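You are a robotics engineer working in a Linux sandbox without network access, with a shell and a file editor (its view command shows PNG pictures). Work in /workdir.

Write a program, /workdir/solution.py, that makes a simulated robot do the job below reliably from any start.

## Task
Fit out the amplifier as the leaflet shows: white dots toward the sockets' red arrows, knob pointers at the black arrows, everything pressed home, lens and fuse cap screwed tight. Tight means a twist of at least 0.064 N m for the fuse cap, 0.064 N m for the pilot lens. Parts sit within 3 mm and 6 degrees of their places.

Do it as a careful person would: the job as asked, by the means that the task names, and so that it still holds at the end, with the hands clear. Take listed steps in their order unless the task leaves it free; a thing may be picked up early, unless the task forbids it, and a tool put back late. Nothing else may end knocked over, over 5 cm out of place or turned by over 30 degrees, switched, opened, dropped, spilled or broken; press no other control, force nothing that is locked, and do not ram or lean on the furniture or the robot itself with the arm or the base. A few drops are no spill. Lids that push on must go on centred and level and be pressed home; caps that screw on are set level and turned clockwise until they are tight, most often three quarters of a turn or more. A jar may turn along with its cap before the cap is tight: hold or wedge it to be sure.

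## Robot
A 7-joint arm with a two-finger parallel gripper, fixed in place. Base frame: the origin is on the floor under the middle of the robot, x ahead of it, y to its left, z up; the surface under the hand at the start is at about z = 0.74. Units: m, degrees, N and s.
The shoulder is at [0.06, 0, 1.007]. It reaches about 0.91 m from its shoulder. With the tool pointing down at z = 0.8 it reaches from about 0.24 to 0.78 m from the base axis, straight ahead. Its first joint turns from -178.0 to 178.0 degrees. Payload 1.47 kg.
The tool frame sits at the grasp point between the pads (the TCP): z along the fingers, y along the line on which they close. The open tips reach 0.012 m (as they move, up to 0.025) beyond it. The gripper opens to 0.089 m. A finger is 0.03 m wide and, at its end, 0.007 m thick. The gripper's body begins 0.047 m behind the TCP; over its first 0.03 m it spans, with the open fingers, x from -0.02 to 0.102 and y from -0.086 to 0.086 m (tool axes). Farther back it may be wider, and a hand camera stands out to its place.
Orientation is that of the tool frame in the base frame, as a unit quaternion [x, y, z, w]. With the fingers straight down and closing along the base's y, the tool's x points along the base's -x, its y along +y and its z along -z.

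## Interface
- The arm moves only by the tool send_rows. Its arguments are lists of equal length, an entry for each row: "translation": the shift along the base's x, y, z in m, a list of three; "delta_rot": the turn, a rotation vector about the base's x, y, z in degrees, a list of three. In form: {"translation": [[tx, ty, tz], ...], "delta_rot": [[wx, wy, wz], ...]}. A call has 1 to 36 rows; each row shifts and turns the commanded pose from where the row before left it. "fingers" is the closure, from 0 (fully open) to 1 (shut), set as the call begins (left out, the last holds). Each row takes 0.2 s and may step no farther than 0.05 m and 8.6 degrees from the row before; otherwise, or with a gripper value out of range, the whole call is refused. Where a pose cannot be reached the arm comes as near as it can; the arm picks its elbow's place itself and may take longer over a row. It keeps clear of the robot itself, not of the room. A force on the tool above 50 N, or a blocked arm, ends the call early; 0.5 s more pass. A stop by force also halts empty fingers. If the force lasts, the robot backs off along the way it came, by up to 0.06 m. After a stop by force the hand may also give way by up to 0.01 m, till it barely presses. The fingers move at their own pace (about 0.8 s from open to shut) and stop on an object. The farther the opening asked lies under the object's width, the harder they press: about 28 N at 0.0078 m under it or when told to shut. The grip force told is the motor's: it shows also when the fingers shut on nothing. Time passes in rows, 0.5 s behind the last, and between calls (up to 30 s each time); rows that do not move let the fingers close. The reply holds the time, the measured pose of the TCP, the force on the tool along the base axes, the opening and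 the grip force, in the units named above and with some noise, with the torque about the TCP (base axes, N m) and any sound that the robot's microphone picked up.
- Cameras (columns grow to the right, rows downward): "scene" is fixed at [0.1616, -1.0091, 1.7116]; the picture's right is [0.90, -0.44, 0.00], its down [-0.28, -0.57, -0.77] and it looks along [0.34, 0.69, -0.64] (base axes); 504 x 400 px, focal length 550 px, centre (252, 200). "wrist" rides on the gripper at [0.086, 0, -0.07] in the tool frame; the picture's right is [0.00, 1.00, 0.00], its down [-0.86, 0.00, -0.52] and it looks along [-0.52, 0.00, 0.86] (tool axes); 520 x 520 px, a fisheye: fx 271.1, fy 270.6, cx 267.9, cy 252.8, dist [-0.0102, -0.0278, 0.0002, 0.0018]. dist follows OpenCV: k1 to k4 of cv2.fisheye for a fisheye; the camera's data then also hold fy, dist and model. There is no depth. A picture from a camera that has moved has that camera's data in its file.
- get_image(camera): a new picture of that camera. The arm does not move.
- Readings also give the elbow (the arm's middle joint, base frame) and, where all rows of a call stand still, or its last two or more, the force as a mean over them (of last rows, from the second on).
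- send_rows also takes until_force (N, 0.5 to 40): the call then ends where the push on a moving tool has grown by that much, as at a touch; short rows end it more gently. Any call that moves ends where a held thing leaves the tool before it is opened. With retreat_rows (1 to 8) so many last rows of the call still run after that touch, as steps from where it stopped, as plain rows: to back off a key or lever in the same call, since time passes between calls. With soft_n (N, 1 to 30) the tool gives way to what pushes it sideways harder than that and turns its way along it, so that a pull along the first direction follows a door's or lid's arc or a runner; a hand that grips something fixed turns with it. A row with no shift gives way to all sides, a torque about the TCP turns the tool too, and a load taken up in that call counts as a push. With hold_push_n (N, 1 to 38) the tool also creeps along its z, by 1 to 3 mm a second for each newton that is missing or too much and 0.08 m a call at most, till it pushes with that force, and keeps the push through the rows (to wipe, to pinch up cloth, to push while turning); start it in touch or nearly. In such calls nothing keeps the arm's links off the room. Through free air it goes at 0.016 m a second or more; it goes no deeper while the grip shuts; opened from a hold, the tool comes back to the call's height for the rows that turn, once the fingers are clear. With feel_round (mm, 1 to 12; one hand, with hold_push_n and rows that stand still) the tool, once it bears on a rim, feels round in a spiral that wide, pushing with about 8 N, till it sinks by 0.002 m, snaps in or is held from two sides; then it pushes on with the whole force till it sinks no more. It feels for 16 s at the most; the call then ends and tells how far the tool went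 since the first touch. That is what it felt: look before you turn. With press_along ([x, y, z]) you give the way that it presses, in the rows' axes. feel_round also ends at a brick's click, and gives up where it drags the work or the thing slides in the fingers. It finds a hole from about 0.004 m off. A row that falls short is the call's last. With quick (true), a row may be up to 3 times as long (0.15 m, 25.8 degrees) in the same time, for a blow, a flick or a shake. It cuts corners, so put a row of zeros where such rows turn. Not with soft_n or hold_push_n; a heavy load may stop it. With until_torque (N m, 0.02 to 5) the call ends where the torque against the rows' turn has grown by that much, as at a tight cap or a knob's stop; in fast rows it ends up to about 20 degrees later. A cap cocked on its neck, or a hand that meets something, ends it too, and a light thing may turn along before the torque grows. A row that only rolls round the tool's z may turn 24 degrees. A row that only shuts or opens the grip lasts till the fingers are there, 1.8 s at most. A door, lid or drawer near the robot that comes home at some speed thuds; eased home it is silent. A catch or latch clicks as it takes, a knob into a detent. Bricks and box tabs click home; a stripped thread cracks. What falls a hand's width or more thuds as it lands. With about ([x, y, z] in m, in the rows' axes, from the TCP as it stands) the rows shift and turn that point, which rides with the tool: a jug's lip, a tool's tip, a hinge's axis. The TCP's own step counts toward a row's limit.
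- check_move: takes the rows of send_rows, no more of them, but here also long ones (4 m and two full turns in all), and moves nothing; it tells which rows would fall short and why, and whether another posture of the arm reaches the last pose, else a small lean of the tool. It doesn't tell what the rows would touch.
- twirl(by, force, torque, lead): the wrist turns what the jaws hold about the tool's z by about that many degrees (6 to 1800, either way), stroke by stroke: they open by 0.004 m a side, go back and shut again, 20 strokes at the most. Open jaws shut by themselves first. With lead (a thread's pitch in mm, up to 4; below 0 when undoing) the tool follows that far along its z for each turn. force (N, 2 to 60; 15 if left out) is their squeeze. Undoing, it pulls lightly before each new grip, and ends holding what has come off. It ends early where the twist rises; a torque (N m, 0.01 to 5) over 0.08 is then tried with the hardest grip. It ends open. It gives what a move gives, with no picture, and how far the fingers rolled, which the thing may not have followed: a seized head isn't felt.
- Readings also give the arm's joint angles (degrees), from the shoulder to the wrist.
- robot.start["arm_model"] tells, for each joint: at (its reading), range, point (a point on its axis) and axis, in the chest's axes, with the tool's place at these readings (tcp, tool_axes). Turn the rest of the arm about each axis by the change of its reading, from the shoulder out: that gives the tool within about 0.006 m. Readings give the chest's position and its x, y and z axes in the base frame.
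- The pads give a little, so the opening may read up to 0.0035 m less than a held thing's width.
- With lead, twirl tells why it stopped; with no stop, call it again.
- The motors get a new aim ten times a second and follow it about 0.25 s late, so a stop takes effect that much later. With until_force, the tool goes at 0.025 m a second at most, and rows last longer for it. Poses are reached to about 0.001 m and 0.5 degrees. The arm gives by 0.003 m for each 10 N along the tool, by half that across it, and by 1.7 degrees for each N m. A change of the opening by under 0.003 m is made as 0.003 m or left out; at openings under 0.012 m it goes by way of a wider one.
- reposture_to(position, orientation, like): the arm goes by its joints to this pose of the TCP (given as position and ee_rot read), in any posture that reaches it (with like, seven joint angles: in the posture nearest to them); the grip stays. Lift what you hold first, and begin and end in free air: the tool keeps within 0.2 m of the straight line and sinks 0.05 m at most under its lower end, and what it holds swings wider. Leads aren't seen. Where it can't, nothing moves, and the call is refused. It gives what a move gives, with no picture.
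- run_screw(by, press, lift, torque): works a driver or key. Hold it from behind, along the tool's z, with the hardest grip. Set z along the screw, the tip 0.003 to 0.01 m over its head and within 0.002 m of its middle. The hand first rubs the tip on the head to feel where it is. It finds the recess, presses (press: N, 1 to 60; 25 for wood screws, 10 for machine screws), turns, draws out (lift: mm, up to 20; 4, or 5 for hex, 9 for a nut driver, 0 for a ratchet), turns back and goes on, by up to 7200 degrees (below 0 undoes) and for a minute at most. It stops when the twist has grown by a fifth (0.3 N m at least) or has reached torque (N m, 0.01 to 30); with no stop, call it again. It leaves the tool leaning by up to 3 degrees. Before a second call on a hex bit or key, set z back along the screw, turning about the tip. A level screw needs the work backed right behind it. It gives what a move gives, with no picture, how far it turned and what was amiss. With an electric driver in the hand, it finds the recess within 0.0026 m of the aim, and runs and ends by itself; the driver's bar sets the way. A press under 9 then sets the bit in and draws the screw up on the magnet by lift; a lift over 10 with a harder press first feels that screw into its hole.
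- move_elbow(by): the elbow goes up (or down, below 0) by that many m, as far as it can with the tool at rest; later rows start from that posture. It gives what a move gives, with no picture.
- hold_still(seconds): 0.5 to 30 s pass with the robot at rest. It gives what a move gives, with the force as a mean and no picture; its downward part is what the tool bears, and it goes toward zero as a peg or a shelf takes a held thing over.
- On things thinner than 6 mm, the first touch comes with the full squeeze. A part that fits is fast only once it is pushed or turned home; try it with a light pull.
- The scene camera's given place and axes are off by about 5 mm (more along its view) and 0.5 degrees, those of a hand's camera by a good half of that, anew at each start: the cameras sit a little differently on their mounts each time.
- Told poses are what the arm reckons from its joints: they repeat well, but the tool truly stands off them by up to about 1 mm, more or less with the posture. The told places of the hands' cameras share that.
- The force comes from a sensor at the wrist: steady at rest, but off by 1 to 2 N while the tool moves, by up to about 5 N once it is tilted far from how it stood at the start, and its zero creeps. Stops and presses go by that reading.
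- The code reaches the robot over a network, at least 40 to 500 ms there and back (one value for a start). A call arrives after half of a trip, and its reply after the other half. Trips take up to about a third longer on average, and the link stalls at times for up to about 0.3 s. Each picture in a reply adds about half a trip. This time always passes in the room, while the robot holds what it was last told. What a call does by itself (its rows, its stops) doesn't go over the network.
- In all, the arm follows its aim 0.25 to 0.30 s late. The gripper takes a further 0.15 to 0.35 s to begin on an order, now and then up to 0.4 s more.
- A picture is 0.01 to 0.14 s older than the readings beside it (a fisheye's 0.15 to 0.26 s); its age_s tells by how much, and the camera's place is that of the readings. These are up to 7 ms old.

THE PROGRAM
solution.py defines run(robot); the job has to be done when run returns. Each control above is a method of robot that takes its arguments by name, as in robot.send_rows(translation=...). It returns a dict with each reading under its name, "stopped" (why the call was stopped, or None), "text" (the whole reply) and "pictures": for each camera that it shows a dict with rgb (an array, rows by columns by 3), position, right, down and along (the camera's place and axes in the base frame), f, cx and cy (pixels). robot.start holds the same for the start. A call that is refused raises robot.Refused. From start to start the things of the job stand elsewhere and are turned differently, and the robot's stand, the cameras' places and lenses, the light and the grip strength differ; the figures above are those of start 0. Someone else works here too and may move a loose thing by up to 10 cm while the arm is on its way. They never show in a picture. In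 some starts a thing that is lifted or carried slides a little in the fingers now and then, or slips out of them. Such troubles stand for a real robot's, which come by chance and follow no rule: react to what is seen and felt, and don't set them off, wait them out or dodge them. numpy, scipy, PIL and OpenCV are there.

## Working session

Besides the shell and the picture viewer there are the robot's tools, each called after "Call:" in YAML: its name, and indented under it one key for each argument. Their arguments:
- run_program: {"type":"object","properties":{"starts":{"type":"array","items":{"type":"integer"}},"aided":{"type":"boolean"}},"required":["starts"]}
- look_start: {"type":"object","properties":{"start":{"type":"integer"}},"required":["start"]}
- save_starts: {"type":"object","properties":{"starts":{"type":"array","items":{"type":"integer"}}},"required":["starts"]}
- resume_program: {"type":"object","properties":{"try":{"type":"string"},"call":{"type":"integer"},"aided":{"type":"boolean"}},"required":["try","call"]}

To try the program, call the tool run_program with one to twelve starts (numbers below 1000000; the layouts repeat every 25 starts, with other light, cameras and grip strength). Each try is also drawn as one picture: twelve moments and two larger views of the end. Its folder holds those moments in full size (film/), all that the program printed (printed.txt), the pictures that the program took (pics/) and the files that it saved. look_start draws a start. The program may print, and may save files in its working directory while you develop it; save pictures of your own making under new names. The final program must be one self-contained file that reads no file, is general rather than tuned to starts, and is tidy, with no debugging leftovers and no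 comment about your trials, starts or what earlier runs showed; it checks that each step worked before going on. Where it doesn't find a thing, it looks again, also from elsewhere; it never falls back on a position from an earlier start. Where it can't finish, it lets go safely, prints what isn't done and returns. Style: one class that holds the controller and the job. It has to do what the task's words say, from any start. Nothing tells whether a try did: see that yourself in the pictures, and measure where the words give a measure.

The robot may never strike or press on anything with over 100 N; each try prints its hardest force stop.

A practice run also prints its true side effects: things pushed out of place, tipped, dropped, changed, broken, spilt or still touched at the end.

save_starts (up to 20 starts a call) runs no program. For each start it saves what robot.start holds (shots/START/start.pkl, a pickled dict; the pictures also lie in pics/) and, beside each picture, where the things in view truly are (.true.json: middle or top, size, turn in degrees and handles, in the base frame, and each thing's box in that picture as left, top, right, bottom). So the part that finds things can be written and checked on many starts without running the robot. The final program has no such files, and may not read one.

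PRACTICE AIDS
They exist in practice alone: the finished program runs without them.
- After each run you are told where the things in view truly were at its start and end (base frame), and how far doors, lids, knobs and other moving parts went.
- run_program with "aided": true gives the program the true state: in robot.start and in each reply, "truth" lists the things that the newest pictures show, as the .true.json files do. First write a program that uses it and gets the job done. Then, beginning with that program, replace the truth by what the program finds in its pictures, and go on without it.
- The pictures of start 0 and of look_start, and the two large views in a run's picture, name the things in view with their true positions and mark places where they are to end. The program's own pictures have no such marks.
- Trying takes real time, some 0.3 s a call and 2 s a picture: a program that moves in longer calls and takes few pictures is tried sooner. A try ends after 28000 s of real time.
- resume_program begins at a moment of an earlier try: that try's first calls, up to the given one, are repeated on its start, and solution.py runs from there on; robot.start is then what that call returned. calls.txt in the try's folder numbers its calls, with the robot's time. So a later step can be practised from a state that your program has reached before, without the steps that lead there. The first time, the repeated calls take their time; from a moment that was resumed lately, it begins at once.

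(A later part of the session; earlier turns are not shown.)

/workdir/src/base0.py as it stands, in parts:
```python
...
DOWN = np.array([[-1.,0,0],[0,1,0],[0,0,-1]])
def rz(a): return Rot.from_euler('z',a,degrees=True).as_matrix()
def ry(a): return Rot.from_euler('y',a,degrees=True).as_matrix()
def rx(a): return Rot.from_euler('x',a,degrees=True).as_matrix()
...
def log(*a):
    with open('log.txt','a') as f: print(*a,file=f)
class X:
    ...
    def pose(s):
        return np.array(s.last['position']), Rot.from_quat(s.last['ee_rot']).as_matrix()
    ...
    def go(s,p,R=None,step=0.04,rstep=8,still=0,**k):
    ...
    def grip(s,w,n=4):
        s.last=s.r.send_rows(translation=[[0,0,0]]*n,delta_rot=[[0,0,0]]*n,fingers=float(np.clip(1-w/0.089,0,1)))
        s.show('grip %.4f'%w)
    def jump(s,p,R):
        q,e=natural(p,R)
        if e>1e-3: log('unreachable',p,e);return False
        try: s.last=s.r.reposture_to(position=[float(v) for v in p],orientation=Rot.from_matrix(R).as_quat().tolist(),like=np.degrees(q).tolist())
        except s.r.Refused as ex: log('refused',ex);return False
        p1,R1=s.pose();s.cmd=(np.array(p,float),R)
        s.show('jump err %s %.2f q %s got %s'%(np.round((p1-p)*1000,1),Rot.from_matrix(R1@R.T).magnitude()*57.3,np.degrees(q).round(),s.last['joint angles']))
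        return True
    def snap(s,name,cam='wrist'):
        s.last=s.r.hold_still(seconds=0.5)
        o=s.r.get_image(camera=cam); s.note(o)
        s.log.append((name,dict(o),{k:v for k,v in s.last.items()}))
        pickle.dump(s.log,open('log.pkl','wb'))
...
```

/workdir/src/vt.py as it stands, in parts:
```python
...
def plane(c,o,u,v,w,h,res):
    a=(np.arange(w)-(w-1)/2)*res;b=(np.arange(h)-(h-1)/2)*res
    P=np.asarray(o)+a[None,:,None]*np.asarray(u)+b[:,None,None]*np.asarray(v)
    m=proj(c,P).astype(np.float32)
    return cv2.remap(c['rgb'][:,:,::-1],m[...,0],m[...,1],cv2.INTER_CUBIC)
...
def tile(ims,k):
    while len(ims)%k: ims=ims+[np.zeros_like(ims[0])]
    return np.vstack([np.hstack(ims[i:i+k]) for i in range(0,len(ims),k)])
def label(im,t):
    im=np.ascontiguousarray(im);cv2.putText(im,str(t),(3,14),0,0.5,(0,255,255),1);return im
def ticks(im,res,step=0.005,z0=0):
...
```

```bash
cd /workdir; cat > ll.sh <<'E'
grep -v -E "^(clock|position|ee_rot|force|moment|grip_width|finger_force|joint|elbow|chest)" $1/log.txt | sed -e 's/ q \[.*got \[[^]]*\]//' -e "s/'mean force: \[[^]]*\]',\? \?//" -e 's/the force on the tool changed by as much as was asked; the commanded pose now[^"]*/F/' -e 's/ t [0-9.]* p / /' | cut -c1-${2:-260}
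E
r=$(ls -d runs/*start1 | tail -1); sh ll.sh $r | grep -v "^jump"
```

```text
----- guard
unreachable [np.float64(0.6399999999999999), np.float64(-0.525), 0.93] 0.05800832066180375
grip 0.0650 [0.2308, -0.3893, 1.0508] F [0.1, 0.2, 0.1] M [-0.03, 0.01, 0.0] w 0.0648 0.1 []
go err [-76.3  23.1  37.3] 32.89 [0.5637, -0.5019, 0.8953] F [-0.1, 0.1, -0.3] M [-0.02, -0.02, 0.0] w 0.0648 0.0 ['out of reach, approached as far as the arm can: row 20 (row 20: the arm is stretched; short by 0.008 m and 3.0 degrees)']
   TRUE valve guard [0.64, -0.525, 0.798] 0.0 0 [0.748, 0.849] 
grip 0.0360 [0.5636, -0.5012, 0.8934] F [0.0, 0.2, -0.1] M [-0.02, -0.01, 0.01] w 0.036 0.1 []
go err [-77.4  24.9 -57.9] 32.89 [0.5626, -0.5001, 0.9021] F [0.0, 0.2, 0.0] M [-0.01, -0.01, 0.01] w 0.036 0.1 ['out of reach, approached as far as the arm can: row 1 (row 1: the arm is stretched; short by 0.009 m and 0.0 degrees)']
   TRUE valve guard [0.64, -0.525, 0.798] 0.0 0 [0.748, 0.849] 
go err [-0.1  0.5 -0.3] 0.16 [0.5559, -0.2925, 0.9347] F [-0.1, 0.2, -0.7] M [-0.01, -0.02, -0.02] w 0.036 0.2 
   TRUE valve guard [0.64, -0.525, 0.798] 0.0 0 [0.748, 0.849] 
go err [0.2 0.1 0.4] 0.16 [0.5562, -0.2929, 0.8954] F [-0.1, 0.1, 0.0] M [-0.04, -0.03, 0.0] w 0.036 0.0 
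   TRUE valve guard [0.64, -0.525, 0.798] 0.0 0 [0.748, 0.849] 
go err [0.  0.6 0.2] 0.16 [0.556, -0.2924, 0.8752] F [0.0, 0.4, -0.4] M [-0.06, -0.01, 0.0] w 0.036 0.0 
   TRUE valve guard [0.64, -0.525, 0.798] 0.0 0 [0.748, 0.849] 
grip 0.0600 [0.556, -0.2924, 0.8754] F [-0.1, 0.1, -0.3] M [-0.01, -0.03, 0.0] w 0.06 0.0 []
go err [-0.5  0.1  0. ] 0.16 [0.5555, -0.2929, 0.915] F [-0.1, 0.3, -0.3] M [-0.03, -0.02, 0.0] w 0.06 0.0 
grip 0.0000 [0.5557, -0.293, 0.9152] F [-0.3, 0.3, -0.1] M [-0.03, -0.06, 0.01] w 0.0 20.4 []
go err [0.6 0.5 0. ] 0.16 [0.5566, -0.2925, 0.845] F [0.1, 0.2, 0.3] M [-0.02, 0.02, 0.0] w 0.0 20.1 
go err [-0.1  0.5  0.1] 0.11 [0.5559, -0.2925, 0.8851] F [-0.4, 0.3, -0.5] M [-0.03, -0.06, 0.0] w 0.0 20.4 
   TRUE valve guard [0.64, -0.525, 0.798] 0.0 0 [0.748, 0.849] 
go err [ 0.   0.6 -0.6] 0.11 [0.556, -0.2924, 0.9344] F [-0.1, -0.1, -0.3] M [0.03, -0.03, 0.0] w 0.0 20.4 
----- cartridge
grip 0.0250 [0.4889, -0.4298, 0.9299] F [-0.2, 0.0, -0.3] M [0.01, -0.03, 0.0] w 0.0248 0.0 []
go err [-0.2 -0.2  0.5] 0.16 [0.4888, -0.4302, 0.7945] F [-0.5, 0.0, 0.1] M [0.01, -0.08, 0.0] w 0.0248 0.1 
   TRUE cartridge fuse [0.49, -0.43, 0.764] -90.0 0 [0.748, 0.78] 
grip 0.0030 [0.4887, -0.4301, 0.7946] F [-0.5, 0.0, -0.2] M [0.0, -0.08, 0.01] w 0.0064 27.5 []
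go err [ 0.   0.1 -0.4] 0.11 [0.489, -0.4299, 0.9596] F [-0.4, 0.0, -0.5] M [0.0, -0.07, 0.0] w 0.0064 26.9 
   TRUE cartridge fuse [0.49, -0.43, 0.929] -90.0 0 [0.913, 0.945] 
go err [ 0.2  0.1 -0.3] 0.11 [0.5022, -0.3369, 0.8747] F [0.0, -0.1, -0.3] M [0.02, -0.02, 0.02] w 0.0064 27.5 
   TRUE cartridge fuse [0.503, -0.337, 0.844] -90.0 0 [0.828, 0.86] 
go err [ 0.9 -0.3 20.4] 0.11 [0.5029, -0.3373, 0.8704] F [-0.3, -0.4, 0.2] M [0.05, -0.09, 0.02] w 0.0064 27.0 ["stopped in row 5: F"]
   TRUE cartridge fuse [0.504, -0.337, 0.84] -90.0 0 [0.824, 0.856] 
grip 0.0200 [0.5026, -0.337, 0.8703] F [-0.6, 0.0, -0.1] M [0.01, -0.11, 0.0] w 0.02 0.1 []
   TRUE cartridge fuse [0.501, -0.338, 0.822] -12.0 0 [0.806, 0.838] 
go err [-0.8  0.3  0.3] 0.11 [0.5018, -0.3367, 0.9107] F [-0.3, 0.1, 0.1] M [-0.01, -0.06, 0.02] w 0.02 0.1 
grip 0.0000 [0.5018, -0.3367, 0.9106] F [-0.3, -0.2, -0.1] M [0.02, -0.05, 0.03] w 0.0 22.5 []
go err [ 0.3 -0.4 21.6] 0.36 [0.5029, -0.3374, 0.862] F [-0.3, 0.0, 0.8] M [0.01, -0.04, 0.0] w 0.0 22.6 ["stopped in row 16: F"]
go err [-1.1  0.7 -1.1] 0.32 [0.5018, -0.3367, 0.9009] F [-0.3, 0.1, -0.6] M [-0.01, -0.06, 0.01] w 0.0 22.6 
   TRUE cartridge fuse [0.501, -0.338, 0.822] -12.0 0 [0.806, 0.838] 
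go err [-1.4  0.5 -1.2] 0.32 [0.5015, -0.3369, 0.9808] F [-0.3, 0.1, -1.0] M [0.01, -0.06, 0.02] w 0.0 22.4 
----- fuse cap
grip 0.0400 [0.5239, -0.4655, 0.9301] F [-0.2, 0.1, -0.2] M [0.0, -0.05, 0.0] w 0.04 0.0 []
go err [ 0.  -0.7  0.6] 0.11 [0.524, -0.4657, 0.7806] F [-0.3, 0.1, 0.1] M [-0.01, -0.07, 0.0] w 0.04 0.0 
   TRUE fuse cap [0.525, -0.465, 0.76] -145.0 0 [0.748, 0.772] 
grip 0.0120 [0.5236, -0.4654, 0.7801] F [-0.2, 0.0, -0.2] M [0.0, -0.04, -0.01] w 0.0208 22.4 []
go err [-0.4  0.2 -0.5] 0.11 [0.5236, -0.4648, 0.9595] F [-0.2, 0.2, -0.5] M [-0.03, -0.04, 0.0] w 0.0208 22.2 
   TRUE fuse cap [0.525, -0.465, 0.94] -145.0 0 [0.928, 0.952] 
go err [ 0.3 -0.5  1.2] 0.11 [0.5023, -0.3375, 0.8732] F [-0.1, 0.1, 0.0] M [0.0, -0.03, 0.0] w 0.0208 22.6 
   TRUE fuse cap [0.503, -0.337, 0.852] -145.0 0 [0.84, 0.864] 
go err [ 0.2 -0.7 30.6] 0.11 [0.5022, -0.3377, 0.8626] F [-0.5, -0.1, 0.9] M [0.04, 0.01, 0.01] w 0.0208 22.6 ["stopped in row 8: F"]
   TRUE fuse cap [0.503, -0.337, 0.843] -145.0 0 [0.831, 0.855] 
twirl [0.5009, -0.3382, 0.8597] F [0.1, -0.1, -0.1] M [0.02, 0.0, 0.0] w 0.032 0.1 ['fingers rolled: 720.0', 'strokes: 5']
mean force: [0.01, 0.0, -0.12]
fingers rolled: 720.0
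strokes: 5
   TRUE fuse cap [0.501, -0.338, 0.831] -145.0 0 [0.819, 0.843] 
twirl [0.5004, -0.3385, 0.8588] F [-0.1, 0.1, -0.1] M [0.0, -0.02, 0.01] w 0.032 0.1 ['fingers rolled: 180.0', 'strokes: 3', 'stopped: the twist at the wrist rose to the torque asked for']
mean force: [-0.06, 0.14, 0.04]
fingers rolled: 180.0
strokes: 3
stopped: the twist at the wrist rose to the torque asked for
   TRUE fuse cap [0.501, -0.338, 0.83] -12.0 0 [0.818, 0.842] 
go err [-0.3  0.5 -0.3] 0.16 [0.5001, -0.338, 0.9585] F [-0.1, 0.2, -0.2] M [-0.01, -0.04, 0.01] w 0.0316 0.1 
----- lens
unreachable [0.517, -0.556, 0.93] 0.014111662967386272
grip 0.0400 [0.5001, -0.3385, 0.9592] F [-0.1, 0.1, 0.0] M [-0.01, -0.04, 0.0] w 0.04 0.1 []
go err [ 0.9 -0.9 -0.2] 0.16 [0.5179, -0.5569, 0.7748] F [0.2, -0.1, -0.3] M [0.02, 0.0, 0.0] w 0.04 0.1 
   TRUE pilot lens [0.518, -0.556, 0.757] -38.0 0 [0.748, 0.767] 
grip 0.0120 [0.5175, -0.5566, 0.7742] F [-0.1, 0.1, 0.0] M [-0.01, -0.02, 0.0] w 0.0208 22.5 []
go err [  -0.7    0.6 -112.1] 0.16 [0.5163, -0.5554, 0.8479] F [0.2, 0.0, -0.3] M [0.0, 0.0, 0.0] w 0.0208 23.3 ['out of reach, approached as far as the arm can: row 5 (row 5: the arm is stretched; short by 0.019 m and 0.0 degrees)']
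   TRUE pilot lens [0.517, -0.555, 0.831] -37.0 0 [0.822, 0.841] 
go err [ 0.4 -0.1  0.3] 0.34 [0.5024, -0.2701, 0.8523] F [-0.1, 0.3, 0.1] M [-0.02, -0.02, 0.0] w 0.0208 22.5 
   TRUE pilot lens [0.503, -0.27, 0.835] -38.0 0 [0.826, 0.845] 
go err [ 0.5 -0.3 28.1] 0.38 [0.5025, -0.2703, 0.8401] F [0.1, 0.3, 0.4] M [-0.01, 0.01, 0.0] w 0.0208 23.0 ["stopped in row 9: F"]
   TRUE pilot lens [0.503, -0.27, 0.824] -38.0 0 [0.814, 0.833] 
twirl [0.5066, -0.2733, 0.8448] F [0.2, 0.0, -0.6] M [0.02, 0.02, 0.0] w 0.0 23.0 ['fingers rolled: 400.0', 'strokes: 3', 'stopped: the grip shut on nothing']
mean force: [0.21, 0.08, -0.33]
fingers rolled: 400.0
strokes: 3
stopped: the grip shut on nothing
   TRUE pilot lens [0.536, -0.299, 0.813] 176.0 166 [0.801, 0.826] 
twirl [0.5066, -0.2733, 0.8448] F [-0.1, 0.1, -0.4] M [0.0, -0.03, 0.0] w 0.0 22.7 ['fingers rolled: 0.0', 'strokes: 0', 'stopped: the jaws are shut, and hold nothing']
mean force: [0.24, 0.1, -0.35]
fingers rolled: 0.0
strokes: 0
stopped: the jaws are shut, and hold nothing
   TRUE pilot lens [0.536, -0.299, 0.813] 176.0 166 [0.801, 0.826] 
go err [ 0.5 -0.3 -0.4] 0.00 [0.5071, -0.2736, 0.9444] F [0.1, 0.2, -0.6] M [-0.03, -0.01, 0.01] w 0.0 22.5 
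----- knob
grip 0.0400 [0.549, -0.0099, 0.9298] F [0.0, 0.0, -0.2] M [0.01, -0.02, -0.01] w 0.04 0.1 []
go err [ 0.5 -0.3  2.3] 0.36 [0.5495, -0.0103, 0.7768] F [1.1, 0.2, 3.4] M [0.05, -0.13, -0.04] w 0.0416 0.1 
   TRUE pointer knob [0.55, -0.01, 0.756] -65.0 0 [0.748, 0.765] 
grip 0.0140 [0.5493, -0.0101, 0.7762] F [-0.1, 0.2, 3.6] M [-0.01, 0.0, -0.01] w 0.0232 18.9 []
go err [0.1 0.3 0.8] 0.18 [0.5491, -0.0097, 0.9608] F [0.4, 0.3, -0.2] M [-0.02, 0.04, -0.01] w 0.014 0.0 
   TRUE pointer knob [0.548, -0.006, 0.756] -64.0 0 [0.748, 0.765] 
go err [ 0.2 -0.2  0.2] 0.28 [0.5022, -0.1552, 0.8522] F [0.2, 0.1, -0.5] M [0.0, 0.01, 0.0] w 0.014 0.1 
   TRUE pointer knob [0.548, -0.006, 0.756] -64.0 0 [0.748, 0.765] 
go err [ 0.2 -0.1 17.3] 0.28 [0.5022, -0.1551, 0.8293] F [0.1, 0.3, 0.0] M [-0.02, 0.01, 0.0] w 0.014 0.1 ["stopped in row 15: F"]
   TRUE pointer knob [0.548, -0.006, 0.756] -64.0 0 [0.748, 0.765] 
go err [ 0.2 -0.3 19.9] 0.26 [0.5024, -0.1554, 0.8293] F [-0.1, 0.1, 0.3] M [0.0, -0.01, 0.01] w 0.014 0.1 ["stopped in row 7: F"]
   TRUE pointer knob [0.548, -0.006, 0.756] -64.0 0 [0.748, 0.765] 
grip 0.0400 [0.5024, -0.1553, 0.8293] F [-0.1, 0.1, -0.3] M [0.0, -0.03, 0.0] w 0.04 0.0 []
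go err [-0.6  0.4 -0.6] 0.00 [0.5018, -0.1549, 0.8687] F [0.4, 0.3, -0.3] M [-0.04, 0.04, 0.0] w 0.04 0.0 
grip 0.0000 [0.5022, -0.155, 0.8688] F [0.4, 0.3, -0.4] M [-0.03, 0.05, 0.0] w 0.0 21.5 []
go err [ 0.1  0.1 44.9] 0.00 [0.5025, -0.1552, 0.8442] F [-0.6, 0.4, 0.2] M [-0.03, -0.06, 0.01] w 0.0 22.2 ["stopped in row 12: F"]
go err [-0.2  0.9 -0.4] 0.00 [0.5023, -0.1543, 0.8838] F [0.3, 0.3, -0.8] M [-0.02, 0.02, -0.01] w 0.0 21.6 
   TRUE pointer knob [0.548, -0.006, 0.756] -64.0 0 [0.748, 0.765] 
go err [ 0.4  0.1 -0.4] 0.16 [0.5029, -0.1551, 0.9638] F [0.3, 0.1, -0.5] M [-0.01, 0.01, -0.02] w 0.0 21.5 
```

```bash
cd /workdir
cat src/base0.py - > solution.py <<'E'
def run(robot):
    x=X(robot)
    c=robot.start['pictures']['scene']
    P=c['position']+c['along']*0.75
    log(c['position'],P)
    P=np.array([0.40,-0.48,1.15])
    d=P-c['position'];az=np.degrees(np.arctan2(d[1],d[0]))
    for a in (0,90):
        for w in (0.089,0.03):
            if x.jump(P,rz(az+a+(0 if a else 0))@DOWN): x.grip(w);x.snap('a%d_%d'%(a,w*1000),'scene')
    for a in (-90,):
        if x.jump(P,rz(az+a+90)@rx(0)@ry(40)@rz(90)@DOWN): x.snap('b','scene')
    if x.jump(P,rz(az)@ry(-40)@DOWN): x.snap('c','scene')
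    x.jump([0.35,-0.2,0.9],rz(150)@DOWN)
    for i in range(6):
        p=np.array([0.35,-0.2,0.85])+np.random.uniform(-.02,.02,3)
        x.go(p+[0,0,0.02]);x.go(p,step=0.01)
        for k in range(3):
            e=p-x.pose()[0];x.go(x.cmd[0]+e);log('   res',np.round((x.pose()[0]-p)*1000,1))
E
```

```text
(no output)
```

Call:
run_program:
  starts: [0]

```text
start 0: the program ran to its end; ended at 62 s after 50 calls; force stops 0; side effects: none; picture: runs/010_start0/film.png
truly, at the start (base frame, m): plug-in capacitor middle [0.704, 0.145, 0.765], turned 27.0 degrees; rectifier valve middle [0.696, 0.062, 0.766], turned 23.0 degrees; preamp valve middle [0.756, 0.225, 0.762], turned -95.0 degrees; preamp valve middle [0.658, 0.264, 0.763], turned -31.0 degrees; power valve middle [0.706, -0.017, 0.763], turned 64.0 degrees; power valve middle [0.555, -0.245, 0.794], turned -80.0 degrees; valve shield middle [0.524, 0.308, 0.768], turned 122.0 degrees; valve shield middle [0.674, 0.337, 0.766], turned 123.0 degrees; valve guard middle [0.686, -0.322, 0.77], turned -60.0 degrees; fuse cap middle [0.526, -0.304, 0.76], turned 91.0 degrees; pilot lens middle [0.515, -0.381, 0.753], turned -43.0 degrees; pointer knob middle [0.55, 0.19, 0.756], turned -65.0 degrees; pointer knob middle [0.492, 0.19, 0.756], turned -130.0 degrees; pointer knob middle [0.492, 0.245, 0.756], turned -80.0 degrees; amplifier chassis middle [0.565, -0.02, 0.809], turned -90.0 degrees; brown kit board middle [0.605, -0.02, 0.757], turned -90.0 degrees
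truly, at the end (base frame, m): cartridge fuse middle [0.49, -0.23, 0.764], turned -90.0 degrees; plug-in capacitor middle [0.704, 0.145, 0.765], turned 27.0 degrees; rectifier valve middle [0.696, 0.062, 0.766], turned 23.0 degrees; preamp valve middle [0.756, 0.225, 0.762], turned -95.0 degrees; preamp valve middle [0.658, 0.264, 0.763], turned -31.0 degrees; power valve middle [0.706, -0.017, 0.763], turned 64.0 degrees; power valve middle [0.555, -0.245, 0.794], turned -80.0 degrees; valve shield middle [0.524, 0.308, 0.768], turned 122.0 degrees; valve shield middle [0.674, 0.337, 0.766], turned 123.0 degrees; valve guard middle [0.686, -0.322, 0.77], turned -60.0 degrees; fuse cap middle [0.526, -0.304, 0.76], turned 91.0 degrees; pilot lens middle [0.515, -0.381, 0.753], turned -43.0 degrees; pointer knob middle [0.492, 0.245, 0.756], turned -80.0 degrees; amplifier chassis middle [0.565, -0.02, 0.809], turned -90.0 degrees; brown kit board middle [0.605, -0.02, 0.757], turned -90.0 degrees
```

```bash
cd /workdir; r=$(ls -d runs/*start0 | tail -1); sh ll.sh $r 60 | grep -v -E "^(jump|grip)" | tr '\n' ' ' | sed -e 's/go err/\n/g' | cut -c1-24,58-90 | tr '\n' '|'; python3 - $r <<'E'
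import sys;sys.path.insert(0,'src')
from vt import *
from scipy.spatial.transform import Rotation as Rot
L=pickle.load(open(sys.argv[1]+'/log.pkl','rb'))
ims=[]
for n,o,l in L:
    c=o['pictures']['scene'];p=np.array(l['position']);R=Rot.from_quat(l['ee_rot']).as_matrix()
    d=p-c['position'];u=R[:,1] if abs(d@R[:,0])>abs(d@R[:,1]) else R[:,0]
    ims.append(label(ticks(plane(c,p-R[:,2]*0.1,u,R[:,2],400,480,0.0007),0.0007,0.02,0.1),n))
C=pickle.load(open('runs/007_start6/log.pkl','rb'));h=np.array([-2.55,-1.45,1.05,-0.4,-1.4,-6.55])/1000
for n,o,l in C:
    if n in('g89','g60','g30','g0'):
        c=dict(o['pictures']['wrist']);A=np.array([c['right'],c['down'],c['along']]).T;B=A@Rot.from_rotvec(h[3:]).as_matrix();c['position']=c['position']+A@h[:3];c['right'],c['down'],c['along']=B.T
        c['rgb']=(255*(c['rgb']/255.)**0.6).astype(np.uint8)
        p=np.array(l['position']);R=Rot.from_quat(l['ee_rot']).as_matrix()
        ims.append(label(ticks(plane(c,p+R[:,0]*0.015-R[:,2]*0.02+R[:,1]*0.04,R[:,1],R[:,2],400,480,0.00025),0.00025,0.01,0.02),n))
cv2.imwrite('tmp/a.png',tile(ims,5))
E
```

```text
[ 0.1616 -1.0091  1.7116chable [ 0.4  -0.48  1.15] 0.0488| [-0.6  0.1 -0.3] 0.13 [| [0.1 0.4 0.3] 0.13 [0.3| [-0.2 -0.2 -0.5] 0.13 [ res [-0.3 -0.6 -0.8] | [-0.3  0.3 -0.6] 0.13 [ res [-0.1  0.6 -0. ] | [-0.5  0.8 -0.7] 0.13 [ res [-0.2  0.5 -0.1] | [-0.2 -0.   0.6] 0.12 [| [-0.2 -0.3 -0.5] 0.13 [| [0.1 0.5 0.4] 0.13 [0.3 res [0.3 0.8 0.9] | [-0.2 -0.  -0.3] 0.13 [ res [-0.3 -0.5 -0.7] | [-0.   0.3  0. ] 0.13 [ res [0.2 0.4 0.3] | [ 0.2  0.  -0.9] 0.13 [| [-0.1  0.  -0.5] 0.13 [| [-0.1  0.  -0.8] 0.13 [ res [-0.   0.  -0.2] | [-0.1  0.  -1.1] 0.13 [ res [-0.   0.  -0.3] | [-0.1  0.1 -0.1] 0.13 [ res [-0.   0.1  1. ] | [ 0.   0.3 -1. ] 0.02 [| [-0.5  0.4 -0.5] 0.17 [| [ 0.5  0.1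 -0.4] 0.13 [ res [ 0.9 -0.4  0. ] | [ 0.4  0.4 -0.5] 0.13 [ res [-0.1  0.3 -0.1] | [-0.1 -0.3 -0.3] 0.13 [ res [-0.6 -0.8  0.1] | [-0.7  0.3 -0.6] 0.12 [| [-0.5 -0.1 -1. ] 0.13 [| [ 0.7  0.2 -0.3] 0.13 [ res [1.1 0.3 0.6] | [ 0.4 -0.1 -0.9] 0.13 [ res [-0.3 -0.3 -0.6] | [-0.3 -0.4 -0.5] 0.13 [ res [-0.7 -0.3  0.3] | [0.2 0.5 0. ] 0.21 [0.3| [ 0.2 -0.1 -0.1] 0.13 [| [ 0.4 -0.1  0.1] 0.13 [ res [0.1 0.  0.2] | [ 0.8 -0.3 -0.7] 0.13 [ res [ 0.4 -0.2 -0.8] | [ 0.1  0.2 -0.4] 0.13 [ res [-0.7  0.5  0.2] |
```

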